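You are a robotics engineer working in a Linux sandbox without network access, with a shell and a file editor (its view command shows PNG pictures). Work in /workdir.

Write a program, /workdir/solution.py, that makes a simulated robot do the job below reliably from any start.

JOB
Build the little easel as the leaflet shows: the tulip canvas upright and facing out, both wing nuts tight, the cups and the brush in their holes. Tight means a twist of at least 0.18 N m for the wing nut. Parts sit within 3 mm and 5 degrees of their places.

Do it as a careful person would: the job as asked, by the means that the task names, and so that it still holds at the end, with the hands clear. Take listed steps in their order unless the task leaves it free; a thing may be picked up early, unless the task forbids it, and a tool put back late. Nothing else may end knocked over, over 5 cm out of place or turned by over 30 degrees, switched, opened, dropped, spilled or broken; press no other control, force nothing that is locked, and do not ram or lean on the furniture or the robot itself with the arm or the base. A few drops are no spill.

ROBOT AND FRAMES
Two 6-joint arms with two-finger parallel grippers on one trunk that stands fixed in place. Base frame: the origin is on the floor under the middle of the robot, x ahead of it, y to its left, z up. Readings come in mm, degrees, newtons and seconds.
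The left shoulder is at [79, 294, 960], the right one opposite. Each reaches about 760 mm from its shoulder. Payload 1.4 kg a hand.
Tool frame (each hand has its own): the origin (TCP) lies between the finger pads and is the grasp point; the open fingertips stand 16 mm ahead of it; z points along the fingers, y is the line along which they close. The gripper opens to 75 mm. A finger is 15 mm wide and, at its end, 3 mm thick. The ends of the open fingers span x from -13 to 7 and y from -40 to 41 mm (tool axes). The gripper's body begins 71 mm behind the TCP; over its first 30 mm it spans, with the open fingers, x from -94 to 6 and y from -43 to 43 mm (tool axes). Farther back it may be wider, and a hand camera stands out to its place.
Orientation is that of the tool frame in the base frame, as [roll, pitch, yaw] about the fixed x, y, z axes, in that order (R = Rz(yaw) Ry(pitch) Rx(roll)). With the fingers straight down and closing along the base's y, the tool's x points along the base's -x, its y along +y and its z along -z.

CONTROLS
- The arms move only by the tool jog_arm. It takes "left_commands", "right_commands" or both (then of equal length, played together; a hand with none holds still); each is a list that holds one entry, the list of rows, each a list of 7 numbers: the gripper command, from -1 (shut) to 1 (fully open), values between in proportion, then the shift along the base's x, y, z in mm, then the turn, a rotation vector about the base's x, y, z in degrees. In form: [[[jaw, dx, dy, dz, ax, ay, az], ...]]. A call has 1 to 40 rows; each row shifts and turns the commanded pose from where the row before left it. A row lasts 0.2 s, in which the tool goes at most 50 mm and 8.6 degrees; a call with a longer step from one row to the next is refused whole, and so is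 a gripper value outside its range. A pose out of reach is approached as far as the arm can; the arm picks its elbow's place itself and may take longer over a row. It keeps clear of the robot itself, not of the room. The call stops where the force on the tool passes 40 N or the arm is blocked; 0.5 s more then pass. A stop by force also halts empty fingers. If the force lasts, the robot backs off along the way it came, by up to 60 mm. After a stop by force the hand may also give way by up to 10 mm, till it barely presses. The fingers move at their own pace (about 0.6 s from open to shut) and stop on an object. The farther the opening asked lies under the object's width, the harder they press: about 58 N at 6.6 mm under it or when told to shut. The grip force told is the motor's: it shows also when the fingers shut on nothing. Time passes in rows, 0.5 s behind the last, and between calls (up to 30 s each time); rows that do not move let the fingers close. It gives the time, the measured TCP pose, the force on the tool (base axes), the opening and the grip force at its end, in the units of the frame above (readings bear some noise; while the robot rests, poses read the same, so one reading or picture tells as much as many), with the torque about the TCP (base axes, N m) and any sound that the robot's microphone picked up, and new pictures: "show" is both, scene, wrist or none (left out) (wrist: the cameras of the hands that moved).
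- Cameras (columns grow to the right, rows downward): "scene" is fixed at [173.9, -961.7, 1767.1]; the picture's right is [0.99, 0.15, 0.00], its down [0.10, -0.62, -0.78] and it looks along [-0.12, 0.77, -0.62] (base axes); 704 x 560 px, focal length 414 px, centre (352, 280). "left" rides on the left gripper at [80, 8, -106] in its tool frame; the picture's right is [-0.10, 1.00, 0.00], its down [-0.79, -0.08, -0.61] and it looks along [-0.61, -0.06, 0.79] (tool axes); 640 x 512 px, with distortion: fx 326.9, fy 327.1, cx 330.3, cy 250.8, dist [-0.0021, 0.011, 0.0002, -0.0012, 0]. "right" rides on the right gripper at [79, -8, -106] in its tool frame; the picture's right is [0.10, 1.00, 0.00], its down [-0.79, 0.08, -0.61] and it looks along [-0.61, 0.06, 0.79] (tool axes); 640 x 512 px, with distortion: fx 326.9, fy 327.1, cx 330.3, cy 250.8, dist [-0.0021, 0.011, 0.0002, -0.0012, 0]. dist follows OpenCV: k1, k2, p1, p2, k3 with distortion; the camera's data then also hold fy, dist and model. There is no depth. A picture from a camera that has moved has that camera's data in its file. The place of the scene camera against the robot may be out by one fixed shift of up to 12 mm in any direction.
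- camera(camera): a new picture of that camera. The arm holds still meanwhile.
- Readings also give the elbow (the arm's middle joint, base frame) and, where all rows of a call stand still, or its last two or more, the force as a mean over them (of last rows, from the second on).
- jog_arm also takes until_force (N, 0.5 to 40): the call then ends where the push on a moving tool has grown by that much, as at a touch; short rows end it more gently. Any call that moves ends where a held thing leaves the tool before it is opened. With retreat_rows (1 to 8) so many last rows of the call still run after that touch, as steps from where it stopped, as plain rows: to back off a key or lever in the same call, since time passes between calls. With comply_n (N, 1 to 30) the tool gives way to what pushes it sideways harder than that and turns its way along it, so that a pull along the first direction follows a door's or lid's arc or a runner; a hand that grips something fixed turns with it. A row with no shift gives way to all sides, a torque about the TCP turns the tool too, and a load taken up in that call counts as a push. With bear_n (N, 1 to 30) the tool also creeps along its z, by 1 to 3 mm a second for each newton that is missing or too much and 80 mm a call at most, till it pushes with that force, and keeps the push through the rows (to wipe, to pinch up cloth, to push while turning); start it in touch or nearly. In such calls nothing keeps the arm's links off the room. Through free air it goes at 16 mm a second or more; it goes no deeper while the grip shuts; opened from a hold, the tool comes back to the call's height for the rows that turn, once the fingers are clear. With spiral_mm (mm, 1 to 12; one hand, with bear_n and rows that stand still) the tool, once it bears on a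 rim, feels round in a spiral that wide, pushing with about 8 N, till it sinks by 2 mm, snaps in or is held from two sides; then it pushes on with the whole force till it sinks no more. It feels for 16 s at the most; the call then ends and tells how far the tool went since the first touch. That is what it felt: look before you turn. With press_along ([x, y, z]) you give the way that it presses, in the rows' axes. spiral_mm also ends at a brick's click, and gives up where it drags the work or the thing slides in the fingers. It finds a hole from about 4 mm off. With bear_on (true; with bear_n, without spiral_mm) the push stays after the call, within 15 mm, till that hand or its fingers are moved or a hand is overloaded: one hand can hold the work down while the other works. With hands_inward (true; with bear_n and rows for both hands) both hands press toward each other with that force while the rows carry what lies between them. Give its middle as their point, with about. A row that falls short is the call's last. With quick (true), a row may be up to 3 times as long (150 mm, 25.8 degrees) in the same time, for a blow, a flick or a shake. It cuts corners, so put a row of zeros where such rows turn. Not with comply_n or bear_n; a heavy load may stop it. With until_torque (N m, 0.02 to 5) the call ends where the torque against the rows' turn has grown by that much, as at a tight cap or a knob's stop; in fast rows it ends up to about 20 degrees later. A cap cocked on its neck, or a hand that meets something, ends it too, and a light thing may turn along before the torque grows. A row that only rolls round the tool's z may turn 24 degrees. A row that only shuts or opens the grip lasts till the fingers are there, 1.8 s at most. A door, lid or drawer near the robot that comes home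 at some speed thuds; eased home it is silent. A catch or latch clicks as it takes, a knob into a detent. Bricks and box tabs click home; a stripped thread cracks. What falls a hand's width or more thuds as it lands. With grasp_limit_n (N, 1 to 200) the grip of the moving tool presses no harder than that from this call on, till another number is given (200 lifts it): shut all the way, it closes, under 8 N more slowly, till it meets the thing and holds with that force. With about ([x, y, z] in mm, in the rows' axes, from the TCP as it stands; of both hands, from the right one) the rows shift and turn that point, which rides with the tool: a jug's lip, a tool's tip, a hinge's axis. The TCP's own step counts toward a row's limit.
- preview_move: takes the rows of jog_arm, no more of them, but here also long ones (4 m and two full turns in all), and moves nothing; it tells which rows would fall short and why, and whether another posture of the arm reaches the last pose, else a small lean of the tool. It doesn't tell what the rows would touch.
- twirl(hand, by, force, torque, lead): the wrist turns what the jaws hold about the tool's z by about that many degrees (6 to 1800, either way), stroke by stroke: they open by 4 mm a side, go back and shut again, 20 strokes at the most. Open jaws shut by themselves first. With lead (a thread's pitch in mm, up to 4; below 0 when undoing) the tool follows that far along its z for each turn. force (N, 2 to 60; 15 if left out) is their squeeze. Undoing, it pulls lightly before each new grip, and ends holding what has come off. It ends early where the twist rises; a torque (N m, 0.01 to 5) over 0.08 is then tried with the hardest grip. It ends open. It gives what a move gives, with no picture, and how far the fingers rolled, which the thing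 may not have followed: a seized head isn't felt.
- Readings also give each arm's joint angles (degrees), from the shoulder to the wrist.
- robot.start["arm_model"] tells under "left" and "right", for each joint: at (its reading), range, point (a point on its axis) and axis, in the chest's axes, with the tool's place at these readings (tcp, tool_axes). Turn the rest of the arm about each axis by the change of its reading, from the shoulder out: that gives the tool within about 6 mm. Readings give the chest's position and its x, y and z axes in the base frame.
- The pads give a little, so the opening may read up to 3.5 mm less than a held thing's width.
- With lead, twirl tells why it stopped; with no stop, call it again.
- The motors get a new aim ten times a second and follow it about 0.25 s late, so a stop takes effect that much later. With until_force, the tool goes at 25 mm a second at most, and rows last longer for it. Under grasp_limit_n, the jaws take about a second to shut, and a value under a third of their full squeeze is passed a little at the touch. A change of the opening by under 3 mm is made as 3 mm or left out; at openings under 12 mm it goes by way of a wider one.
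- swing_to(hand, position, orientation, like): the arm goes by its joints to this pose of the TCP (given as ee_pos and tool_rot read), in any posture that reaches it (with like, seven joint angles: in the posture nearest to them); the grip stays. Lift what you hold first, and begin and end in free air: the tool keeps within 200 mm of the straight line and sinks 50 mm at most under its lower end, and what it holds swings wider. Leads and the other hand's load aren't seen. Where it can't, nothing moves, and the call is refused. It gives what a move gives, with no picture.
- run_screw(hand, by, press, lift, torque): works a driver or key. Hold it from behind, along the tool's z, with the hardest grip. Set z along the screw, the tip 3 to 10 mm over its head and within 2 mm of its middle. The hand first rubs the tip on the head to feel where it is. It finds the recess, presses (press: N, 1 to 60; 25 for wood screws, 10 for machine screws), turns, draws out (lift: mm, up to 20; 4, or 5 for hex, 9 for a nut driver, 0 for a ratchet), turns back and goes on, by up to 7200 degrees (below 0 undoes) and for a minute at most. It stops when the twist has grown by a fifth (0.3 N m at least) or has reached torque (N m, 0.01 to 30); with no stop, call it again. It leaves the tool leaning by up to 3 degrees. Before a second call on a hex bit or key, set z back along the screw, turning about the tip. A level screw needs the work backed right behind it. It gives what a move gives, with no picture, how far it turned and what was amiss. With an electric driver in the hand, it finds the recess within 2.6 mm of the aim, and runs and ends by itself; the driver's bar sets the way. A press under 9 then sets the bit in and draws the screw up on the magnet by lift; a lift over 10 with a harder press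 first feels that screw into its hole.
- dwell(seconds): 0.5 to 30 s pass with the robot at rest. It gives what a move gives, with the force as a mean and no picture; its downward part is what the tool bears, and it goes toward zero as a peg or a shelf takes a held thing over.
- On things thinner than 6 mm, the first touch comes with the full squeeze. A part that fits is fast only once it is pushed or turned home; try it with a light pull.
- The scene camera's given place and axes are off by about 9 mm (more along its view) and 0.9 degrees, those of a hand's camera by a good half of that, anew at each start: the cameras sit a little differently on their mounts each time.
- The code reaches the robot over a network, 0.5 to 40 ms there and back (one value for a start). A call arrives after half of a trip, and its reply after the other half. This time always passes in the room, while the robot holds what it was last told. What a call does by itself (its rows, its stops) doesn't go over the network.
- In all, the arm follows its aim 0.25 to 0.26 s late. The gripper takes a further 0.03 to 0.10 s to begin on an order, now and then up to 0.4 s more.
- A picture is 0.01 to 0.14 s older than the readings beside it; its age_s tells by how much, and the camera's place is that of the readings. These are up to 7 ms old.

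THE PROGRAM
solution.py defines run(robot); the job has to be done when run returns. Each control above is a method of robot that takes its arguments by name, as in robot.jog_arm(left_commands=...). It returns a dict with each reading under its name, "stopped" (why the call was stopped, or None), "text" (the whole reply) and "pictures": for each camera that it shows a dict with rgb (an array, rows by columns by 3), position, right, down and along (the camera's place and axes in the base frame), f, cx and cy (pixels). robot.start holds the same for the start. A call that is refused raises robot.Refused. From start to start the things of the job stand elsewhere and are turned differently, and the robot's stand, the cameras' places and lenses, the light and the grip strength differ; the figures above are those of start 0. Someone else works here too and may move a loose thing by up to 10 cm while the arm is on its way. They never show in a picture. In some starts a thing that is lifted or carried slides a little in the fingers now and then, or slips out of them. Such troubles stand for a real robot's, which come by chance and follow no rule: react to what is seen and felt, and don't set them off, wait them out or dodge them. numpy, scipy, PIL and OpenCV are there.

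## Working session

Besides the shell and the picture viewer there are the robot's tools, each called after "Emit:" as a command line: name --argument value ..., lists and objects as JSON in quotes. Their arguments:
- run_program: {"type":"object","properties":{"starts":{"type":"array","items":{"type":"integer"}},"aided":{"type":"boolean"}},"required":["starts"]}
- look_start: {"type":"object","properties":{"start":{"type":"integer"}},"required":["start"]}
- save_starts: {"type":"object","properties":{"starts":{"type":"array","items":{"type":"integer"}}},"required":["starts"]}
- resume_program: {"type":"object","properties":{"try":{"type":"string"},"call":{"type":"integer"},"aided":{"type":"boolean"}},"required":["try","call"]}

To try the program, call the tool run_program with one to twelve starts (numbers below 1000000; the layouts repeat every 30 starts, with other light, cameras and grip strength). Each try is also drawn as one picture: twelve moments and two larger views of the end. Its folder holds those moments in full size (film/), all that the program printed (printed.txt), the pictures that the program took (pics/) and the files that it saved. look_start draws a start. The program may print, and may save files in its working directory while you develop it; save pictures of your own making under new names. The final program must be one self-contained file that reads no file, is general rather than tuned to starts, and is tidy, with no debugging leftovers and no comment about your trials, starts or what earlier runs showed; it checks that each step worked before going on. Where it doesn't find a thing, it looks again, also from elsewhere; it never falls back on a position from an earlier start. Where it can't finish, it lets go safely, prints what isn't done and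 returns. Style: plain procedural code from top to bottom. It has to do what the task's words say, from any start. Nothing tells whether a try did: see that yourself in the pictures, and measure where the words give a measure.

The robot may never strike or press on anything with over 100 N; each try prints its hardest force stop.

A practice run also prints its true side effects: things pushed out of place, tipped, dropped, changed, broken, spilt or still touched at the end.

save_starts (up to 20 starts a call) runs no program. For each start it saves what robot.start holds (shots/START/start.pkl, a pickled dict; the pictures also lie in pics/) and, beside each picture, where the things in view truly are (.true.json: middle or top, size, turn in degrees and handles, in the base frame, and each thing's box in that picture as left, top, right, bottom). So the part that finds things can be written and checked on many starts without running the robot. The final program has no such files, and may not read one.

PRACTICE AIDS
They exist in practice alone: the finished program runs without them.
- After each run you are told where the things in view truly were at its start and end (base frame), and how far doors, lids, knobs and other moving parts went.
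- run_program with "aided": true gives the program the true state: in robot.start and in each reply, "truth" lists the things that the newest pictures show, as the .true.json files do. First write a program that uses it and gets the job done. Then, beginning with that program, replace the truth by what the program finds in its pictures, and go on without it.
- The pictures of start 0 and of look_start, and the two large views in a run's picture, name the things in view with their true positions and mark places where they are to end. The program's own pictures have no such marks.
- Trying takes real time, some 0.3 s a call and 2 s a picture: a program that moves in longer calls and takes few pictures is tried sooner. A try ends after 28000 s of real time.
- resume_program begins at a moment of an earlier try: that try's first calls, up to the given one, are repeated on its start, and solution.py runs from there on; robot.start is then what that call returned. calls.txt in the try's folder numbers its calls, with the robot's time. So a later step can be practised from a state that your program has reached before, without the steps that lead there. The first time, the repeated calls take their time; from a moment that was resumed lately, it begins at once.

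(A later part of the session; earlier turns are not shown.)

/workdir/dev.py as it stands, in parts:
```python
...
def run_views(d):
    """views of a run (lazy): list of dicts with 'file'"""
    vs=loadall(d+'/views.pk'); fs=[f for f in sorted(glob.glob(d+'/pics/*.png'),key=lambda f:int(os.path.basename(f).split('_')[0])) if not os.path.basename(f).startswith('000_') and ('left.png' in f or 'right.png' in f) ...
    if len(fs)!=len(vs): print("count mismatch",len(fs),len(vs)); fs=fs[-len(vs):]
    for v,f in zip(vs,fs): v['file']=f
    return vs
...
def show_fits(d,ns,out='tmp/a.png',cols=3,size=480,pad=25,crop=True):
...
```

```bash
cd /workdir && export OMP_NUM_THREADS=1 && cat replay.py; cat src/ctl.py
```

```text
# feeds solution.py the logged replies of a dev run: python replay.py RUN_DIR [calls]
import sys,os,re
exec(open('/workdir/dev.py').read())
d=os.path.abspath(sys.argv[1]); limit=int(sys.argv[2]) if len(sys.argv)>2 else 10**6
views={v['n']:v for v in run_views(d)}; calls={c['n']:c for c in loadall(d+'/calls.pk')}
class End(BaseException): pass
class R:
    class Refused(Exception): pass
    def __init__(s):
        s.n=0; s.worst=0
        s.start=pickle.load(open(glob.glob('/workdir/shots/%d/start.pkl'%(int(d.split('start')[1])%30))[0],'rb'))
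        s.start=dict(s.start); c=calls[1]; h=c['hand']; T=c['aims'][0]
        s.start.update({k:v for k,v in c['now'].items()})
        s.start[h+'_ee_pos']=T[:3,3].tolist(); s.start[h+'_tool_rot']=Rotation.from_matrix(T[:3,:3]).as_euler('xyz',degrees=True).tolist(); s.now=s.start
    def step(s,table,what):
        s.n+=1
        if s.n>limit: raise End('limit')
        if table is not None and s.n not in table: raise End('call %d is not a %s'%(s.n,what))
    def jog_arm(s,**kw):
        s.step(calls,'move'); c=calls[s.n]; rows=np.array(kw[c['hand']+'_commands'][0])
        diff=norm(G['S']['aim'][c['hand']][:3,3]+rows[:,1:4].sum(0)-c['aims'][-1][:3,3]); s.worst=max(s.worst,diff)
        if diff>3: raise End('call %d differs by %.1f'%(s.n,diff))
        s.now=c['now']; return s.now
    def swing_to(s,**kw): s.step(None,''); return dict(s.now,stopped=None)
    def camera(s,camera):
        s.step(views,'view'); v=views[s.n]
        return {'pictures':{camera:{'rgb':cv2.imread(v['file'])[:,:,::-1].copy(),'f':v['fx'],'fy':v['fy'],'cx':v['cx'],'cy':v['cy'],'dist':v['dist']}}}
G={}; exec(compile(open('/workdir/solution.py').read(),'solution.py','exec'),G); r=R(); os.chdir('/tmp')
try: G['run'](r)
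except End as e: print('ended:',e)
print('calls',r.n,'of',max(calls),'done',G['S']['done'],'largest difference %.2f'%r.worst)


# ---------------------------------------------------------------- moving

class Trouble(Exception):
    """A step did not work out; the text says how."""


def reading(hand):
    now = S['now']
    return frame(now[hand + '_ee_pos'], Rotation.from_euler('xyz', now[hand + '_tool_rot'], degrees=True).as_matrix())


def angles(hand):
    return joints(hand, reading(hand))[0]


def tool(hand):
    return true_pose(hand, angles(hand))


def opening(hand):
    return S['now'][hand + '_opening']


def send(hand, aims, width=None, **options):
    """Plays the aims (commanded poses) row by row. True if the call ran to its end."""
    jaws = np.zeros(len(aims)) + (S['jaw'][hand] if width is None else np.clip(width / 37.5 - 1, -1, 1))
    S['jaw'][hand] = jaws[-1]
    for first in range(0, len(aims), 40):
        part = np.concatenate([[S['aim'][hand]], aims[first:first + 40]])
        rows = np.column_stack([jaws[first:first + 40], gap(part[:-1], part[1:])]).tolist()
        S['now'] = S['robot'].jog_arm(**{hand + '_commands': [rows]}, **options)
        stopped = S['now']['stopped'] or ''
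        short = stopped or 'out of reach' in S['now']['text'] or norm(gap(part[-1], reading(hand))[:3]) > 45
        log_call(hand, part, options)
        S['aim'][hand] = part[-1]
        if short:
            anchor(hand)
        check_hold(hand, stopped)
        if short:
            return False
    return True


def anchor(hand):
    """Commands the arm to where it stands, since a call that falls short leaves its commanded pose unknown."""
    now, q = S['now'], angles(hand)
    S['aim'][hand] = reading(hand)
    S['adrift'].add(hand)
    if np.minimum(q - Q_LOW, Q_HIGH - q).min() > 2.5:
        with contextlib.suppress(S['robot'].Refused):
            log_swing(hand)
            S['now'] = S['robot'].swing_to(hand=hand, position=now[hand + '_ee_pos'], orientation=now[hand + '_tool_rot'],
                                           like=now[hand + '_joint angles'])
            log('anchored', hand, S['now']['stopped'], gap(S['aim'][hand], reading(hand)))
            S['adrift'] -= set() if S['now']['stopped'] else {hand}


def check_hold(hand, stopped):
    """Notes a part that has slipped out of the fingers as lying somewhere below them."""
    held = S['held']
    if held and held['hand'] == hand and (opening(hand) < held['width'] - 4 or 'left the tool' in stopped):
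        pose = tool(hand) @ held['pose']
        under = shift(*pose[:2, 3], TABLE) @ rz(yaw_of(pose @ inv(KINDS[held['kind']]['rest']))) @ KINDS[held['kind']]['rest']
        S['things'][held['name']] = new_thing(held['kind'], held['source'] if norm((pose - held['source'])[:2, 3]) < 15 else under)
        S['held'], S['goal'][hand] = None, tool(hand)
        S['doubts'].add(held['name'])
        raise Trouble('the ' + held['name'] + ' slipped out of the fingers')


def new_thing(kind, pose):
    if 'cup' in kind:
        kind = 'cup' if pose[2, 2] > 0.9 else 'tipped cup'
    return {'kind': kind, 'model': KINDS[kind]['model'], 'pose': pose}


def in_rows(hand, path, pace):
    """Cuts a path of joint angles into commanded poses, at most pace mm and degrees apart."""
    aims = [S['aim'][hand]]
    for a, b in zip([joints(hand, aims[0])[0]] + list(path[:-1]), path):
        count = int(np.abs(b - a).max() / 9) + 1
        while True:
            poses = np.concatenate([aims[-1:], forward(hand, np.linspace(a, b, count + 1)[1:])])
            steps = gap(poses[:-1], poses[1:])
            excess = max(norm(steps[:, :3]).max() / pace[0], norm(steps[:, 3:]).max() / pace[1])
            if excess <= 1:
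                break
            count = int(count * excess) + 1
        aims += list(poses[1:])
    return np.array(aims[1:])


def set_grip(hand, width, rows=3, **options):
    send(hand, np.array([S['aim'][hand]] * rows), width, **options)


def leverage(hand, q, point):
    """For each joint, the shift (m) of a point of the tool and its turn, per radian."""
    links = chain(hand, q)
    axes = joint_axes(hand, links)
    at = (links[6][..., :3, :3] * np.asarray(point, float)[..., None, :]).sum(-1) + links[6][..., :3, 3]
    arms = at[..., None, :] - np.stack([link[..., :3, 3] for link in links[:6]], -2)
    return np.concatenate([np.cross(axes, arms) / 1000, axes], -1)


def stiffness(hand, T, point, way):
    """The force (N) for each mm that a point of the tool, held in line, is commanded beyond a stop."""
    J = leverage(hand, solve_arm(hand, T)[0], point)[:, :3]
    return way @ np.linalg.solve(1000 * J.T @ (np.radians(1 / STIFFNESS)[:, None] * J), way)


def beyond(hand, q, push=(0, 0, 0), point=(0, 0, 0)):
    """The command with which the soft joints reach q, bear the load, and push (N) with a point of the tool."""
    loads, held = [(point, push)], S['held']
    if held and held['hand'] == hand:
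        loads.append((apply(held['pose'], KINDS[held['kind']]['middle']), UP * held['weight']))
    torque = sum((leverage(hand, q, at)[..., :3] * np.asarray(force, float)[..., None, :]).sum(-1) for at, force in loads)
    return np.clip(q + S['lag'][hand] + torque / STIFFNESS, Q_LOW + 0.5, Q_HIGH - 0.5)


def drive(hand, poses, push=(0, 0, 0), point=(0, 0, 0), pace=(30, 6), **options):
    """Takes the tool through true poses."""
    S['goal'][hand] = poses[-1]
    return send(hand, in_rows(hand, beyond(hand, solve_arm(hand, np.asarray(poses))[0], push, point), pace), **options)


def glide(hand, T, step=12.0, **options):
    """Goes straight to T, in rows of step mm at most."""
    way = gap(S['goal'][hand], T)
    count = int(max(norm(way[:3]) / step, norm(way[3:]) / 5)) + 1
    return drive(hand, between(S['goal'][hand], T, count), **options)


def off_by(hand, T, point):
    return apply(tool(hand), point) - apply(T, point)


def settle(hand, T, point=(0, 0, 0), within=1.0, way=UP, tries=4, **options):
    """Goes to T through free air and corrects till the point is within so many mm, twice that along the way.

    A hand that stays far off has met something.
    """
    for attempt in range(tries):
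        arrived = glide(hand, T, **options)
        off = off_by(hand, T, point)
        if norm(off) > (3.6 if not arrived else 9 if attempt else 13.2):
            log('  settle', attempt, off)
            S['goal'][hand], S['lag'][hand] = tool(hand), np.zeros(6)
            anchor(hand)
            raise Trouble('the ' + hand + ' hand was held up')
        if norm(off - way * (off @ way) / 2) < within:
            break
        S['lag'][hand] += 0.5 * np.clip(solve_arm(hand, T)[0] - angles(hand), -2, 2)
    log('  settle', attempt, off)


# ---------------------------------------------------------------- calibration

def look(hand):
    """A picture of the hand's camera, with the camera's pose and the hand itself masked out."""
    reply = S['robot'].camera(camera=hand)
    view = make_view(reply['pictures'][hand])
    view.update(hand=hand, q=angles(hand), opening=opening(hand))
    view['pose'] = camera_pose(hand, view['q'])
    view['blocked'] = cover(view, gripper(round(view['opening'])), inv(S['mount'][hand]), 3)
    log_view(view, reply)
    return view


def misses(sights, marks):
    out = np.zeros((len(sights), 6))
    for hand in SIDE:
        own = [i for i, sight in enumerate(sights) if sight['hand'] == hand]
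        if own:
            q, C, mark = (np.array([sights[i][key] for i in own]) for key in ('q', 'C', 'mark'))
            out[own] = untwist(inv(marks[mark]) @ camera_pose(hand, q) @ C)
    return out


def note_sight(view, result, mark):
    """Keeps a measured pose of something that stands still, for the arm's calibration."""
    slop = adjoint(inv(S['mount'][view['hand']] @ result['C'])) * [0.5, 0.5, 0.5, 0.12, 0.12, 0.12]
    spread = np.linalg.inv(result['info'] + np.eye(6) * 1e-3) + slop @ slop.T
    S['sights'].append({'hand': view['hand'], 'q': view['q'], 'C': result['C'], 'mark': mark,
                        'weight': np.linalg.inv(np.linalg.cholesky(spread))})


def oddness():
    """How unusual both arms' errors are, in spreads; a shoulder's level shift counts by what is left of it at the tool."""
    away = np.array([S['errors'][hand] - ARM_USUAL for hand in SIDE])
    for row, hand in zip(away, SIDE):
        q = joints(hand, frame((400, 300 * SIDE[hand], 850), DOWN))[0]
        row[12:14] = (true_pose(hand, q) - forward(hand, q))[:2, 3] - [1.4, 0]
    return away / ARM_SPREAD


def calibrate():
    """Adjusts both arms' errors and the places of the things seen till all sights agree."""
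    sights, size = S['sights'], len(ARM_USUAL)
    weights = np.array([sight['weight'] for sight in sights])
    own = np.array([sight['mark'] for sight in sights])
    for scale in (30, 8, 4, 3):
        marks = np.array(S['marks'])
        miss, odd = misses(sights, marks), oddness()
        J = np.zeros((len(sights), 6, 2 * size + 3 * len(marks)))
        hold = np.eye(J.shape[2]) / 100
        for k in range(size):
            for hand in SIDE:
                S['errors'][hand][k] += 0.01
            change, odder = (misses(sights, marks) - miss) / 0.01, (oddness() - odd) / 0.01
            for i, hand in enumerate(SIDE):
                S['errors'][hand][k] -= 0.01
                J[:, :, i * size + k] = change * np.array([sight['hand'] == hand for sight in sights])[:, None]
                hold[i * size:(i + 1) * size, i * size + k] = odder[i]
        for k, step in enumerate(np.eye(3) * 0.01):
            J[np.arange(len(sights)), :, 2 * size + 3 * own + k] = (misses(sights, nudged(marks, step)) - miss) / 0.01
        miss = (weights @ miss[..., None])[..., 0]
        trust = 1 / np.sqrt(1 + (norm(miss) / scale) ** 2)
        J = np.vstack([((weights @ J) * trust[:, None, None]).reshape(6 * len(sights), -1), hold])
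        step = -np.linalg.solve(J.T @ J, J.T @ np.concatenate([(miss * trust[:, None]).ravel(), odd.ravel(), np.zeros(3 * len(marks))]))
        for i, hand in enumerate(SIDE):
            S['errors'][hand] += step[i * size:(i + 1) * size]
        S['marks'] = list(nudged(marks, step[2 * size:].reshape(-1, 3)))
    log('calibrate', len(sights), np.sort(norm(miss))[[len(miss) // 2, -1]], *[S['errors'][hand].round(1) for hand in SIDE])


def nudged(T, step):
    """The pose slid over the table and turned about its own origin by step (x, y, yaw)."""
    step = np.asarray(step, float)
    return frame(T[..., :3, 3] + step * [1, 1, 0], (rz(step[..., 2]) @ T)[..., :3, :3])


def begin(robot):
    S.clear()
    S.update(robot=robot, now=robot.start, sights=[], marks=[], jaw={hand: 1.0 for hand in SIDE},
             errors={hand: ARM_USUAL.copy() for hand in SIDE}, mount={hand: mount(hand) for hand in SIDE})
    S.update(aim={hand: reading(hand) for hand in SIDE}, goal={hand: tool(hand) for hand in SIDE},
             lag={hand: np.zeros(6) for hand in SIDE}, things={}, held=None, blank={}, doubts=set(), failed=[], keep_off=[], shunned=[],
             adrift=set(), chance=np.random.default_rng(0),
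             table=np.array([[100, -820], [860, 840]]), prepared=0, done=0, unchecked=None, riding=None, upset=False)


def find_camera(hand):
    views = []
    for width in (30, 50, 75):
        set_grip(hand, width, 4)
        views.append(look(hand))
        views[-1]['blocked'][:] = 0
    S['mount'][hand] = find_mount(hand, views)
    S['blank'][hand] = {key: views[-1][key] for key in ('hand', 'fx', 'fy', 'cx', 'cy', 'dist')}
    S['blank'][hand]['blocked'] = cover(views[-1], gripper(75), inv(S['mount'][hand]), 3)
    log('mount', hand, untwist(inv(mount(hand)) @ S['mount'][hand]))
```

Emit:
run_program --starts '[282,283,284,289,294,302,303,304,307,309]' --aided true

```text
start 282: the program ran to its end; ended at 1908 s after 979 calls; force stops 0; side effects: none; picture: runs/053_start282/film.png
truly, at the start (base frame, mm): easel base middle [442.0, 33.0, 753.0], turned -95.0 degrees; canvas ledge middle [453.0, -378.0, 753.0], turned -170.0 degrees; tulip canvas middle [525.0, 260.0, 790.0], turned -90.0 degrees; canvas clamp middle [425.0, 306.0, 746.0], turned -88.0 degrees; easel crossbar middle [387.0, -197.0, 746.0], turned -70.0 degrees; red paintbrush middle [515.0, -180.0, 809.0], turned -90.0 degrees; easel upright middle [355.0, 288.0, 748.0], turned 90.0 degrees; ledge peg middle [604.0, 104.0, 747.0], turned -9.0 degrees; washer middle [515.0, -235.0, 757.0], turned -90.0 degrees; dipper cup middle [224.0, -307.0, 761.0], turned 78.0 degrees; easel upright middle [259.0, 248.0, 748.0], turned 87.0 degrees; ledge peg middle [593.0, -50.0, 747.0], turned 120.0 degrees; washer middle [515.0, -280.0, 757.0], turned -90.0 degrees; dipper cup middle [309.0, -138.0, 761.0], turned -17.0 degrees; wing nut middle [276.0, -245.0, 748.0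], turned 26.0 degrees; wing nut middle [218.0, 48.0, 748.0], turned 23.0 degrees
truly, at the end (base frame, mm): easel base middle [404.0, 15.0, 753.0], turned -95.0 degrees; canvas ledge middle [428.0, 13.0, 808.0], turned -95.0 degrees; tulip canvas middle [420.0, 16.0, 853.0], turned -95.0 degrees; canvas clamp middle [424.0, 14.0, 904.0], turned -95.0 degrees; easel crossbar middle [439.0, 12.0, 932.0], turned -94.0 degrees; red paintbrush middle [348.0, -82.0, 811.0], turned -95.0 degrees; easel upright middle [444.0, 67.0, 848.0], turned 84.0 degrees; ledge peg middle [434.0, 68.0, 788.0], turned -97.0 degrees; dipper cup middle [351.0, -26.0, 767.0], turned -137.0 degrees; easel upright middle [434.0, -42.0, 849.0], turned 83.0 degrees; ledge peg middle [425.0, -41.0, 788.0], turned 83.0 degrees; washer middle [443.0, 67.0, 939.0], turned 6.0 degrees; dipper cup middle [359.0, 64.0, 767.0], turned 22.0 degrees; wing nut middle [444.0, 67.0, 948.0], turned 69.0 degrees
The easel is built.
calls 979 cpu 158

start 283: the program ran to its end; ended at 2102 s after 1088 calls; force stops 0; side effects: none; picture: runs/053_start283/film.png
truly, at the start (base frame, mm): easel base middle [466.0, 40.0, 753.0], turned -90.0 degrees; canvas ledge middle [427.0, -325.0, 753.0], turned 127.0 degrees; tulip canvas middle [575.0, 260.0, 790.0], turned -90.0 degrees; canvas clamp middle [492.0, 360.0, 746.0], turned 101.0 degrees; easel crossbar middle [349.0, -130.0, 746.0], turned 12.0 degrees; red paintbrush middle [565.0, -180.0, 809.0], turned -90.0 degrees; easel upright middle [399.0, 320.0, 748.0], turned 91.0 degrees; ledge peg middle [338.0, 88.0, 747.0], turned -90.0 degrees; washer middle [555.0, -237.0, 757.0], turned -92.0 degrees; easel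 upright middle [311.0, 236.0, 748.0], turned 92.0 degrees; ledge peg middle [630.0, -1.0, 747.0], turned -17.0 degrees; washer middle [565.0, -280.0, 757.0], turned -90.0 degrees; dipper cup middle [278.0, -281.0, 761.0], turned -32.0 degrees; wing nut middle [630.0, 77.0, 748.0], turned 89.0 degrees; wing nut middle [345.0, 0.0, 748.0], turned 53.0 degrees
truly, at the end (base frame, mm): easel base middle [438.0, -68.0, 753.0], turned -98.0 degrees; canvas ledge middle [462.0, -72.0, 807.0], turned -98.0 degrees; tulip canvas middle [454.0, -69.0, 853.0], turned -98.0 degrees; canvas clamp middle [457.0, -71.0, 904.0], turned -98.0 degrees; easel crossbar middle [472.0, -74.0, 932.0], turned 82.0 degrees; red paintbrush middle [376.0, -163.0, 811.0], turned -98.0 degrees; easel upright middle [480.0, -19.0, 849.0], turned 81.0 degrees; ledge peg middle [455.0, -125.0, 788.0], turned -101.0 degrees; washer middle [464.0, -128.0, 939.0], turned -21.0 degrees; dipper cup middle [383.0, -106.0, 767.0], turned 158.0 degrees; easel upright middle [464.0, -127.0, 849.0], turned 80.0 degrees; ledge peg middle [471.0, -17.0, 788.0], turned -99.0 degrees; dipper cup middle [395.0, -17.0, 767.0], turned -113.0 degrees; wing nut middle [464.0, -127.0, 948.0], turned 106.0 degrees
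The easel is built.
calls 1088 cpu 165

start 284: the program ran to its end; ended at 1932 s after 969 calls; force stops 0; side effects: none; picture: runs/053_start284/film.png
truly, at the start (base frame, mm): easel base middle [451.0, -48.0, 753.0], turned -90.0 degrees; canvas ledge middle [453.0, -332.0, 753.0], turned -90.0 degrees; tulip canvas middle [525.0, 210.0, 790.0], turned -90.0 degrees; canvas clamp middle [445.0, 211.0, 746.0], turned -93.0 degrees; easel crossbar middle [315.0, -281.0, 746.0], turned -85.0 degrees; red paintbrush middle [515.0, -230.0, 809.0], turned -90.0 degrees; easel upright middle [365.0, 224.0, 748.0], turned 94.0 degrees; ledge peg middle [605.0, 94.0, 747.0], turned -128.0 degrees; washer middle [505.0, -286.0, 757.0], turned -97.0 degrees; dipper cup middle [324.0, -128.0, 761.0], turned 56.0 degrees; easel upright middle [269.0, 270.0, 748.0], turned 89.0 degrees; ledge peg middle [224.0, -39.0, 747.0], turned -155.0 degrees; washer middle [515.0, -330.0, 757.0], turned -90.0 degrees; dipper cup middle [431.0, -471.0, 761.0], turned 26.0 degrees; wing nut middle [241.0, 104.0, 748.0], turned 29.0 degrees; wing nut middle [297.0, -16.0, 748.0], turned -62.0 degrees
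truly, at the end (base frame, mm): easel base middle [397.0, -34.0, 753.0], turned -89.0 degrees; canvas ledge middle [421.0, -34.0, 807.0], turned -89.0 degrees; tulip canvas middle [413.0, -34.0, 853.0], turned -89.0 degrees; canvas clamp middle [417.0, -34.0, 904.0], turned -89.0 degrees; easel crossbar middle [432.0, -34.0, 932.0], turned -88.0 degrees; red paintbrush middle [350.0, -137.0, 811.0], turned -74.0 degrees; easel upright middle [431.0, 21.0, 849.0], turned 90.0 degrees; ledge peg middle [422.0, 21.0, 788.0], turned -91.0 degrees; dipper cup middle [348.0, -80.0, 767.0], turned 99.0 degrees; easel upright middle [433.0, -89.0, 849.0], turned 88.0 degrees; ledge peg middle [423.0, -89.0, 788.0], turned -91.0 degrees; dipper cup middle [347.0, 10.0, 767.0], turned 132.0 degrees
The easel is built.
calls 969 cpu 181

start 289: the program ran to its end; ended at 2362 s after 1164 calls; force stops 0; side effects: none; picture: runs/053_start289/film.png
truly, at the start (base frame, mm): easel base middle [476.0, 111.0, 753.0], turned -90.0 degrees; canvas ledge middle [555.0, -254.0, 753.0], turned 9.0 degrees; tulip canvas middle [525.0, 360.0, 790.0], turned -90.0 degrees; canvas clamp middle [436.0, 405.0, 746.0], turned -96.0 degrees; easel crossbar middle [386.0, -240.0, 746.0], turned -114.0 degrees; red paintbrush middle [515.0, -80.0, 809.0], turned -90.0 degrees; easel upright middle [346.0, 380.0, 748.0], turned 93.0 degrees; ledge peg middle [418.0, -48.0, 747.0], turned 75.0 degrees; washer middle [506.0, -134.0, 757.0], turned -97.0 degrees; dipper cup middle [410.0, -122.0, 761.0], turned -85.0 degrees; easel upright middle [236.0, 332.0, 748.0], turned 86.0 degrees; ledge peg middle [301.0, 183.0, 747.0], turned -98.0 degrees; washer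 middle [515.0, -180.0, 757.0], turned -90.0 degrees; dipper cup middle [279.0, -246.0, 761.0], turned 80.0 degrees; wing nut middle [214.0, 128.0, 748.0], turned -74.0 degrees; wing nut middle [343.0, 43.0, 748.0], turned -84.0 degrees
truly, at the end (base frame, mm): easel base middle [393.0, 40.0, 753.0], turned -90.0 degrees; canvas ledge middle [417.0, 40.0, 807.0], turned -89.0 degrees; tulip canvas middle [409.0, 42.0, 853.0], turned -89.0 degrees; canvas clamp middle [413.0, 40.0, 904.0], turned -90.0 degrees; easel crossbar middle [428.0, 40.0, 932.0], turned -89.0 degrees; red paintbrush middle [346.0, -63.0, 811.0], turned -90.0 degrees; easel upright middle [428.0, -15.0, 849.0], turned 88.0 degrees; ledge peg middle [419.0, -15.0, 788.0], turned -91.0 degrees; dipper cup middle [344.0, 85.0, 769.0], turned 81.0 degrees; easel upright middle [428.0, 95.0, 848.0], turned 89.0 degrees; dipper cup middle [342.0, -6.0, 767.0], turned 141.0 degrees; wing nut middle [428.0, -15.0, 946.0], turned -31.0 degrees
The easel is built.
calls 1164 cpu 220

start 294: the program ran to its end; ended at 2178 s after 1084 calls; force stops 0; side effects: none; picture: runs/053_start294/film.png
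truly, at the start (base frame, mm): easel base middle [431.0, -74.0, 753.0], turned 179.0 degrees; canvas ledge middle [439.0, -522.0, 753.0], turned 75.0 degrees; tulip canvas middle [525.0, 110.0, 790.0], turned -90.0 degrees; canvas clamp middle [450.0, 120.0, 746.0], turned -95.0 degrees; easel crossbar middle [304.0, -448.0, 746.0], turned -72.0 degrees; red paintbrush middle [515.0, -330.0, 809.0], turned -90.0 degrees; easel upright middle [358.0, 162.0, 748.0], turned 82.0 degrees; ledge peg middle [621.0, 71.0, 747.0], turned -87.0 degrees; washer middle [515.0, -385.0, 757.0], turned -90.0 degrees; dipper cup middle [466.0, -224.0, 761.0], turned -36.0 degrees; easel upright middle [249.0, 170.0, 748.0], turned 84.0 degrees; ledge peg middle [221.0, -76.0, 747.0], turned -162.0 degrees; washer middle [515.0, -430.0, 757.0], turned -90.0 degrees; dipper cup middle [261.0, -145.0, 761.0], turned -8.0 degrees; wing nut middle [334.0, -214.0, 748.0], turned -128.0 degrees; wing nut middle [268.0, -54.0, 748.0], turned 70.0 degrees
truly, at the end (base frame, mm): easel base middle [427.0, -72.0, 753.0], turned -78.0 degrees; canvas ledge middle [450.0, -67.0, 808.0], turned -78.0 degrees; tulip canvas middle [442.0, -70.0, 853.0], turned -78.0 degrees; canvas clamp middle [446.0, -68.0, 904.0], turned -78.0 degrees; easel crossbar middle [461.0, -66.0, 932.0], turned -77.0 degrees; red paintbrush middle [401.0, -183.0, 811.0], turned -63.0 degrees; easel upright middle [472.0, -119.0, 848.0], turned 100.0 degrees; ledge peg middle [440.0, -13.0, 788.0], turned -79.0 degrees; dipper cup middle [369.0, -39.0, 767.0], turned -40.0 degrees; easel upright middle [449.0, -12.0, 849.0], turned 101.0 degrees; ledge peg middle [463.0, -121.0, 788.0], turned -80.0 degrees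; dipper cup middle [388.0, -126.0, 767.0], turned -102.0 degrees; wing nut middle [449.0, -12.0, 948.0], turned -164.0 degrees; wing nut middle [472.0, -119.0, 948.0], turned -5.0 degrees
The easel is built.
calls 1084 cpu 187

start 302: the program ran to its end; ended at 2012 s after 1061 calls; force stops 0; side effects: none; picture: runs/053_start302/film.png
truly, at the start (base frame, mm): easel base middle [481.0, 126.0, 753.0], turned -96.0 degrees; canvas ledge middle [424.0, -215.0, 753.0], turned 100.0 degrees; tulip canvas middle [525.0, 360.0, 790.0], turned -90.0 degrees; canvas clamp middle [466.0, 399.0, 746.0], turned -97.0 degrees; easel crossbar middle [299.0, -39.0, 746.0], turned 96.0 degrees; red paintbrush middle [515.0, -80.0, 809.0], turned -90.0 degrees; easel upright middle [350.0, 413.0, 748.0], turned 92.0 degrees; ledge peg middle [321.0, 227.0, 747.0], turned -172.0 degrees; washer middle [515.0, -135.0, 757.0], turned -90.0 degrees; dipper cup middle [302.0, -261.0, 761.0], turned 36.0 degrees; easel upright middle [247.0, 428.0, 748.0], turned 97.0 degrees; ledge peg middle [352.0, -31.0, 747.0], turned -35.0 degrees; washer middle [515.0, -180.0, 757.0], turned -90.0 degrees; dipper cup middle [664.0, -71.0, 761.0], turned -162.0 degrees; wing nut middle [325.0, -195.0, 748.0], turned 15.0 degrees; leaflet middle [707.0, 182.0, 873.0], turned -91.0 degrees
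truly, at the end (base frame, mm): easel base middle [406.0, 73.0, 753.0], turned -89.0 degrees; canvas ledge middle [431.0, 73.0, 807.0], turned -89.0 degrees; tulip canvas middle [422.0, 74.0, 853.0], turned -89.0 degrees; canvas clamp middle [426.0, 73.0, 904.0], turned -89.0 degrees; easel crossbar middle [441.0, 74.0, 932.0], turned 92.0 degrees; red paintbrush middle [362.0, -31.0, 811.0], turned -89.0 degrees; easel upright middle [440.0, 128.0, 849.0], turned 90.0 degrees; ledge peg middle [433.0, 19.0, 788.0], turned -90.0 degrees; dipper cup middle [356.0, 117.0, 767.0], turned -7.0 degrees; easel upright middle [442.0, 19.0, 848.0], turned 89.0 degrees; ledge peg middle [431.0, 128.0, 788.0], turned -90.0 degrees; washer middle [440.0, 128.0, 939.0], turned 16.0 degrees; dipper cup middle [357.0, 26.0, 767.0], turned -175.0 degrees; wing nut middle [440.0, 128.0, 948.0], turned -151.0 degrees
The easel is built.
calls 1061 cpu 168

start 303: the program ran to its end; ended at 2023 s after 1010 calls; force stops 0; side effects: none; picture: runs/053_start303/film.png
truly, at the start (base frame, mm): easel base middle [443.0, -30.0, 753.0], turned -92.0 degrees; canvas ledge middle [437.0, -279.0, 753.0], turned 79.0 degrees; tulip canvas middle [525.0, 210.0, 790.0], turned -90.0 degrees; canvas clamp middle [593.0, 126.0, 746.0], turned 76.0 degrees; easel crossbar middle [580.0, -169.0, 746.0], turned -71.0 degrees; red paintbrush middle [515.0, -230.0, 809.0], turned -90.0 degrees; easel upright middle [347.0, 257.0, 748.0], turned 94.0 degrees; ledge peg middle [445.0, 149.0, 747.0], turned -40.0 degrees; washer middle [515.0, -285.0, 757.0], turned -90.0 degrees; dipper cup middle [279.0, -216.0, 761.0], turned 87.0 degrees; easel upright middle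 [249.0, 245.0, 748.0], turned 89.0 degrees; ledge peg middle [596.0, -57.0, 747.0], turned -142.0 degrees; dipper cup middle [350.0, -314.0, 761.0], turned 113.0 degrees; wing nut middle [275.0, -273.0, 748.0], turned 11.0 degrees; wing nut middle [323.0, 77.0, 748.0], turned -180.0 degrees
truly, at the end (base frame, mm): easel base middle [418.0, -32.0, 753.0], turned -94.0 degrees; canvas ledge middle [442.0, -33.0, 808.0], turned -94.0 degrees; tulip canvas middle [434.0, -32.0, 853.0], turned -94.0 degrees; canvas clamp middle [438.0, -33.0, 904.0], turned -94.0 degrees; easel crossbar middle [453.0, -34.0, 932.0], turned -93.0 degrees; red paintbrush middle [363.0, -131.0, 811.0], turned -94.0 degrees; easel upright middle [449.0, -89.0, 849.0], turned 84.0 degrees; ledge peg middle [447.0, 21.0, 788.0], turned -95.0 degrees; washer middle [449.0, -89.0, 939.0], turned -3.0 degrees; dipper cup middle [372.0, 17.0, 767.0], turned 173.0 degrees; easel upright middle [457.0, 21.0, 848.0], turned 85.0 degrees; ledge peg middle [440.0, -88.0, 788.0], turned -95.0 degrees; dipper cup middle [365.0, -74.0, 767.0], turned 48.0 degrees; wing nut middle [449.0, -89.0, 948.0], turned 130.0 degrees
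The easel is built.
calls 1010 cpu 162

start 304: the program ran to its end; ended at 2025 s after 1025 calls; force stops 0; side effects: none; picture: runs/053_start304/film.png
truly, at the start (base frame, mm): easel base middle [488.0, 27.0, 753.0], turned -89.0 degrees; canvas ledge middle [477.0, -227.0, 753.0], turned -84.0 degrees; tulip canvas middle [575.0, 260.0, 790.0], turned -90.0 degrees; canvas clamp middle [501.0, 309.0, 746.0], turned -70.0 degrees; easel crossbar middle [337.0, -176.0, 746.0], turned 16.0 degrees; red paintbrush middle [565.0, -180.0, 809.0], turned -90.0 degrees; easel upright middle [402.0, 289.0, 748.0], turned 94.0 degrees; ledge peg middle [305.0, -79.0, 747.0], turned 93.0 degrees; washer middle [565.0, -235.0, 757.0], turned -90.0 degrees; dipper cup middle [632.0, -301.0, 761.0], turned -129.0 degrees; easel upright middle [299.0, 178.0, 748.0], turned 102.0 degrees; ledge peg middle [638.0, 48.0, 747.0], turned -147.0 degrees; washer middle [567.0, -278.0, 757.0], turned -85.0 degrees; dipper cup middle [337.0, -303.0, 761.0], turned 111.0 degrees; wing nut middle [314.0, 10.0, 748.0], turned -101.0 degrees
truly, at the end (base frame, mm): easel base middle [433.0, 23.0, 753.0], turned -90.0 degrees; canvas ledge middle [457.0, 22.0, 807.0], turned -90.0 degrees; tulip canvas middle [448.0, 23.0, 853.0], turned 90.0 degrees; canvas clamp middle [453.0, 22.0, 904.0], turned -90.0 degrees; easel crossbar middle [468.0, 23.0, 932.0], turned 90.0 degrees; red paintbrush middle [385.0, -79.0, 811.0], turned -73.0 degrees; easel upright middle [467.0, -33.0, 848.0], turned 87.0 degrees; ledge peg middle [458.0, -32.0, 788.0], turned -93.0 degrees; washer middle [467.0, -33.0, 939.0], turned -12.0 degrees; dipper cup middle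 [383.0, 67.0, 767.0], turned -130.0 degrees; easel upright middle [468.0, 77.0, 848.0], turned 89.0 degrees; ledge peg middle [459.0, 78.0, 788.0], turned -92.0 degrees; dipper cup middle [382.0, -23.0, 767.0], turned 51.0 degrees; wing nut middle [467.0, -33.0, 948.0], turned 160.0 degrees
The easel is built.
calls 1025 cpu 171

start 307: the program ran to its end; ended at 2000 s after 1013 calls; force stops 0; side effects: none; picture: runs/053_start307/film.png
truly, at the start (base frame, mm): easel base middle [464.0, 17.0, 753.0], turned -93.0 degrees; canvas ledge middle [448.0, -232.0, 753.0], turned -88.0 degrees; tulip canvas middle [525.0, 260.0, 790.0], turned -90.0 degrees; canvas clamp middle [447.0, 290.0, 746.0], turned -101.0 degrees; easel crossbar middle [378.0, -230.0, 746.0], turned -97.0 degrees; red paintbrush middle [515.0, -180.0, 809.0], turned -90.0 degrees; easel upright middle [363.0, 266.0, 748.0], turned 90.0 degrees; ledge peg middle [224.0, 92.0, 747.0], turned -125.0 degrees; washer middle [515.0, -235.0, 757.0], turned -90.0 degrees; dipper cup middle [327.0, -392.0, 761.0], turned -169.0 degrees; easel upright middle [243.0, 271.0, 748.0], turned 82.0 degrees; ledge peg middle [262.0, -147.0, 747.0], turned -157.0 degrees; washer middle [515.0, -280.0, 757.0], turned -90.0 degrees; dipper cup middle [391.0, -393.0, 761.0], turned 119.0 degrees; wing nut middle [322.0, -28.0, 748.0], turned 109.0 degrees; wing nut middle [310.0, -216.0, 748.0], turned -80.0 degrees
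truly, at the end (base frame, mm): easel base middle [435.0, 28.0, 753.0], turned -90.0 degrees; canvas ledge middle [459.0, 28.0, 807.0], turned -90.0 degrees; tulip canvas middle [450.0, 28.0, 853.0], turned -89.0 degrees; canvas clamp middle [454.0, 28.0, 904.0], turned -90.0 degrees; easel crossbar middle [470.0, 28.0, 932.0], turned -90.0 degrees; red paintbrush middle [387.0, -75.0, 811.0], turned -28.0 degrees; easel upright middle [470.0, -27.0, 849.0], turned 88.0 degrees; ledge peg middle [460.0, -27.0, 788.0], turned -91.0 degrees; dipper cup middle [385.0, 72.0, 767.0], turned 147.0 degrees; easel upright middle [469.0, 83.0, 849.0], turned 90.0 degrees; ledge peg middle [460.0, 83.0, 788.0], turned -91.0 degrees; washer middle [469.0, 82.0, 939.0], turned -70.0 degrees; dipper cup middle [385.0, -17.0, 767.0], turned 75.0 degrees; wing nut middle [469.0, 83.0, 948.0], turned 153.0 degrees
The easel is built.
calls 1013 cpu 173

start 309: the program ran to its end; ended at 739 s after 279 calls; force stops 0; side effects: none; picture: runs/053_start309/film.png
truly, at the start (base frame, mm): easel base middle [504.0, -12.0, 753.0], turned -90.0 degrees; canvas ledge middle [500.0, -322.0, 753.0], turned 89.0 degrees; tulip canvas middle [575.0, 260.0, 790.0], turned -90.0 degrees; canvas clamp middle [489.0, 226.0, 746.0], turned -83.0 degrees; easel crossbar middle [672.0, -325.0, 746.0], turned -40.0 degrees; red paintbrush middle [565.0, -180.0, 809.0], turned -90.0 degrees; easel upright middle [408.0, 249.0, 748.0], turned 87.0 degrees; ledge peg middle [382.0, -2.0, 747.0], turned 156.0 degrees; washer middle [573.0, -236.0, 757.0], turned -92.0 degrees; dipper cup middle [359.0, -327.0, 761.0], turned 1.0 degrees; easel upright middle [282.0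, 252.0, 748.0], turned 87.0 degrees; ledge peg middle [337.0, 90.0, 747.0], turned 174.0 degrees; washer middle [565.0, -281.0, 757.0], turned -95.0 degrees; dipper cup middle [287.0, -105.0, 761.0], turned -135.0 degrees; wing nut middle [314.0, -161.0, 748.0], turned 109.0 degrees; wing nut middle [625.0, 11.0, 748.0], turned -120.0 degrees
truly, at the end (base frame, mm): easel base middle [413.0, -18.0, 753.0], turned -100.0 degrees; canvas ledge middle [500.0, -322.0, 753.0], turned 89.0 degrees; tulip canvas middle [575.0, 260.0, 790.0], turned -90.0 degrees; canvas clamp middle [434.0, 532.0, 746.0], turned -26.0 degrees; easel crossbar middle [672.0, -325.0, 746.0], turned -40.0 degrees; red paintbrush middle [565.0, -180.0, 809.0], turned -90.0 degrees; easel upright middle [438.0, -78.0, 848.0], turned 80.0 degrees; ledge peg middle [448.0, 32.0, 788.0], turned -102.0 degrees; washer middle [573.0, -236.0, 757.0], turned -92.0 degrees; dipper cup middle [359.0, -327.0, 761.0], turned 1.0 degrees; easel upright middle [457.0, 30.0, 848.0], turned 79.0 degrees; washer middle [565.0, -281.0, 757.0], turned -95.0 degrees; dipper cup middle [482.0, 428.0, 761.0], turned -26.0 degrees
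Stopped because the peg 1 is out of reach - still to be fitted: peg, ledge, canvas, clamp, crossbar, washer, washer, nut, nut, cup, cup, brush
calls 279 cpu 241
```

```bash
cd /workdir && export OMP_NUM_THREADS=1 && python tmp/fin.py 053 2>&1 | tail -12; for s in 282 283 284 289 294 302 303 304 307 309; do echo "== $s"; grep "TROUBLE" runs/053_start$s/log.txt | cut -c1-100 | head -12; done
```

```text
053_start282 15 peg0[-1.  -0.2  0. ] y178 t179 canva0[-2.4 -0.1  0. ] y0 t1
053_start283 15 
053_start284 15 
053_start289 15 canva0[-2.  0.  0.] y1 t1 nut0[ 0.  0. -2.] y59 t0 cup1[0. 1. 2.] y171 t0
053_start294 15 
053_start302 15 paint0[0.2 2.2 0. ] y0 t1
053_start303 15 
053_start304 15 canva0[ 0. -1.  0.] y-180 t1
053_start307 15 
053_start309 3 
== 282
[249] TROUBLE the peg 1 slipped out of the fingers 
== 283
[458] TROUBLE the clamp slipped out of the fingers 
== 284
[61] TROUBLE the base is not where it was 
== 289
[754] TROUBLE the nut 2 is not where it was 
== 294
[46] TROUBLE the clamp is not where it was 
[91] TROUBLE the base slipped out of the fingers 
== 302
[364] TROUBLE the left hand was held up 
[374] TROUBLE the left hand was held up 
== 303
== 304
== 307
== 309
[271] TROUBLE the peg 1 is out of reach 
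[272] TROUBLE the peg 1 is out of reach 
[273] TROUBLE the peg 1 is out of reach 
[274] TROUBLE the peg 1 is out of reach 
[275] TROUBLE the peg 1 is out of reach 
[276] TROUBLE the peg 1 is out of reach 
[277] TROUBLE the peg 1 is out of reach 
[278] TROUBLE the peg 1 is out of reach 
[278] TROUBLE the peg 1 is out of reach 
[278] TROUBLE the peg 1 is out of reach 
```

```bash
cd /workdir && cat tmp/fin.py; grep -n "tulips\|canvas" runs/053_start304/log.txt | cut -c1-260 | head -40
```

```text
# final true offsets in the base frame, from the last truth seen of each kind:  python tmp/fin.py 046
import sys,glob,pickle,numpy as np
GOAL={'easel upright':[(55,35,848),(-55,35,848)],'ledge peg':[(55,26,788),(-55,26,788)],'canvas ledge':[(0,24.7,807.5)],'tulip canvas':[(0,16,853)],'canvas clamp':[(0,20.4,904)],'easel crossbar':[(0,35,932)],
'washer':[(55,35,939),(-55,35,939)],'wing nut':[(55,35,948),(-55,35,948)],'dipper cup':[(45,-50,767),(-45,-50,767)],'red paintbrush':[(103,-48,811)]}
for d in sorted(glob.glob('runs/%s_start*'%sys.argv[1])):
    last={}
    with open(d+'/views.pk','rb') as f:
        while f.peek(1):
            v=pickle.load(f); tr=v['truth'] or []; b=[t for t in tr if t['name']=='easel base']
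            if not b: continue
            a=np.radians(b[0]['yaw']); R=np.array([[np.cos(a),np.sin(a),0],[-np.sin(a),np.cos(a),0],[0,0,1]])
            for t in tr:
                for k,g in enumerate(GOAL.get(t['name'],[])):
                    off=R@(np.array(t['centre'])-[*b[0]['centre'][:2],0])-g
                    if np.linalg.norm(off)<30: last[t['name'].split()[-1][:5]+str(k)]=(off,(t['yaw']-b[0]['yaw']+180)%360-180,t['tilt'])
    print(d[5:],len(last),' '.join('%s%s y%.0f t%.0f'%(n,o.round(1),y,t) for n,(o,y,t) in last.items() if np.linalg.norm(o)>1.9 or t>3 or n=='canva0' and abs(y)>4))
497:[43] tulips {-1: [np.float64(0.0)], 1: [0.0, np.float32(0.060798187), np.float32(0.06112993), np.float32(0.043599132), np.float32(0.049648132), np.float32(0.0557078)]}
924:[43] things {'base': [488.0, 27.0, -89.0], 'leaflet': [701.0, 30.0, -87.0], 'ledge': [488.0, -226.0, -84.0], 'rack': [566.0, -181.0, -0.0], 'brush': [566.0, -181.0, -0.0], 'washer 1': [565.0, -236.0, -0.0], 'washer 2': [565.0, -281.0, -0.0], 'clamp': [514.
1258:[350]   TRUTH canvas ledge [ 1. 24. 42.] yaw -1.0 tilt 1 [794.0, 821.0]
1259:[350] === MOVE canvas left 13.24 3 [306.54 275.51]
1260:[353]   fit canvas n 99 sup 0.98 [ 1.14  2.38 -1.32 -0.09 -0.2  -0.33]
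1263:[359] gripped canvas 11.2 54.6 [ 0.02 -0.24 -0.76]
1266:[372]   fit canvas n 192 sup 0.87 [-1.34 -0.3   1.38  0.33  0.47 -0.08]
1267:[372]   fit canvas n 192 sup 0.87 [ 0.    0.    1.38  0.33  0.46 -0.  ]
1268:[372]   fit canvas n 192 sup 0.2 [ 17.42 -15.79  -0.11   0.    -0.03   5.75]
1269:[372]   fit canvas n 192 sup 0.17 [ 3.16 -5.78 -0.38 -0.01  0.04  0.18]
1270:[372]   fit canvas n 192 sup 0.2 [ 17.42 -15.79  -0.11   0.    -0.03   5.75]
1271:[372]   fit canvas n 192 sup 0.17 [ 3.16 -5.78 -0.38 -0.01  0.04  0.18]
1272:[372]   fit canvas n 192 sup 0.87 [ 1.2  -2.78  1.38  0.34  0.46  0.1 ]
1273:[372]   fit canvas n 192 sup 0.87 [ 0.   -0.    1.38  0.33  0.46  0.  ]
1274:[372]   fit canvas n 192 sup 0.87 [ 1.2  -2.78  1.38  0.34  0.46  0.1 ]
1275:[372]   fit canvas n 192 sup 0.87 [ 0.   -0.    1.38  0.33  0.46  0.  ]
1276:[372]   fit canvas n 192 sup 0.31 [ 22.47 -19.44  -0.9   -0.13   0.11   0.5 ]
1277:[372]   fit canvas n 192 sup 0.3 [ 1.26 -3.33  0.38  0.03 -0.05 -0.33]
1278:[372]   fit canvas n 192 sup 0.31 [ 22.47 -19.44  -0.9   -0.13   0.11   0.5 ]
1279:[372]   fit canvas n 192 sup 0.3 [ 1.26 -3.33  0.38  0.03 -0.05 -0.33]
1280:[372]   fit canvas n 192 sup 0.2 [ 22.84 -17.54  -0.29   0.     0.06   0.26]
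1281:[372]   fit canvas n 192 sup 0.2 [ 0.2  -0.34 -0.13 -0.03  0.02  0.  ]
1282:[372]   fit canvas n 192 sup 0.2 [ 22.84 -17.54  -0.29   0.     0.06   0.26]
1283:[372]   fit canvas n 192 sup 0.2 [ 0.2  -0.34 -0.13 -0.03  0.02  0.  ]
1284:[372]   fit canvas n 192 sup 0.3 [16.51 -1.91  0.16  0.08  0.06 -7.35]
1285:[372]   fit canvas n 192 sup 0.48 [ 4.12 -0.76  0.19  0.08  0.1  -0.9 ]
1286:[372]   fit canvas n 192 sup 0.3 [16.51 -1.91  0.16  0.08  0.06 -7.35]
1287:[372]   fit canvas n 192 sup 0.48 [ 4.12 -0.76  0.19  0.08  0.1  -0.9 ]
1288:[372] locate canvas [0.87 0.93] [0.87 0.93] [0.87 0.6 ] [0.48 0.89]
1289:[372] tulips {-1: [np.float64(-0.049999950851981174), np.float32(0.063609034)], 1: [0.0]}
1290:[372] === FIT canvas left 2.04
1291:[376]   fit canvas n 117 sup 0.91 [ 1.48  0.44 -0.71 -0.01 -0.19 -0.13]
1294:[381] gripped canvas 11.0 55.4 [ 0.9  -0.38  0.62]
1299:[387]   fit held canvas n 86 sup 0.84 [ 0.26  0.38 -1.34  0.2   0.45  0.26]
1302:[387]   fit canvas n 127 sup 0.77 [-0.44  2.9  -0.44 -0.22 -0.12  0.13]
1308:[391]   fit held canvas n 86 sup 0.89 [-0.08  0.35 -0.98  0.33  0.16  0.09]
1311:[391]   fit canvas n 163 sup 0.77 [-0.85  2.15 -0.87 -0.14 -0.29 -0.32]
1318:[400]   fit held canvas n 86 sup 0.92 [-0.07  0.29 -0.96  0.34  0.22  0.14]
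1321:[400]   fit canvas n 125 sup 0.67 [-0.9   2.29 -0.56 -0.11  0.29  0.51]
1326:[406]   fit placed canvas n 141 sup 0.72 [-1.12  0.   -0.93 -1.58 -0.12 -1.51]
```

```bash
cd /workdir && export OMP_NUM_THREADS=1 && cat > tmp/t212.py <<'E'
exec(open('dev.py').read())
d='runs/053_start304'
vs={v['n']:v for v in run_views(d)}
print([n for n in vs if 350<=n<=410])
for n in (353,372,376,387,406):
    print(n,vs[n]['hand'],vs[n]['pose'][:3,3],[ (t['name'],t['centre'],t['yaw']) for t in vs[n]['truth'] if 'tulip' in t['name']])
show_fits(d,[353,372,376,406],'tmp/a.png',2,640,25,False)
E
python tmp/t212.py; grep -h "tulips" runs/04[5-9]_*/log.txt runs/05*/log.txt | sed 's/np.float[36][24]//g; s/[()]//g' | python -c "
import sys,re
for l in sys.stdin:
    n=l.split(']')[0]; d=eval(l[l.index('{'):]); 
    if int(n[1:])>70: print(n,{k:[round(x,3) for x in v] for k,v in d.items()})
"
```

```text
[350, 353, 372, 376, 386, 387, 390, 391, 399, 400, 406, 409]
353 left [554.98 194.08 976.13] [('tulip canvas', [575.0, 260.0, 790.0], -90.0)]
372 right [397.42 179.51 980.8 ] [('tulip canvas', [306.0, 274.0, 785.0], -90.0)]
376 left [297.63 158.   945.56] [('tulip canvas', [306.0, 274.0, 785.0], -90.0)]
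387 right [182.52 -84.01 923.38] [('tulip canvas', [427.0, 21.0, 899.0], 90.0)]
406 right [182.54 -84.36 923.26] [('tulip canvas', [449.0, 24.0, 853.0], 90.0)]
[452 {-1: [-0.05, -0.016], 1: [0.0]}
[544 {-1: [-0.05], 1: [0.0, 0.098, 0.186, 0.292, 0.247]}
[369 {-1: [-0.05], 1: [0.0, 0.051]}
[357 {-1: [0.05], 1: [0.0, -0.018]}
[402 {-1: [0.05], 1: [0.0, -0.02]}
[463 {-1: [-0.05], 1: [0.0, 0.061]}
[422 {-1: [0.05], 1: [0.0, -0.019]}
[378 {-1: [-0.05], 1: [0.0, 0.04]}
[379 {-1: [-0.05, -0.02], 1: [0.0]}
[372 {-1: [-0.05, 0.064], 1: [0.0]}
```

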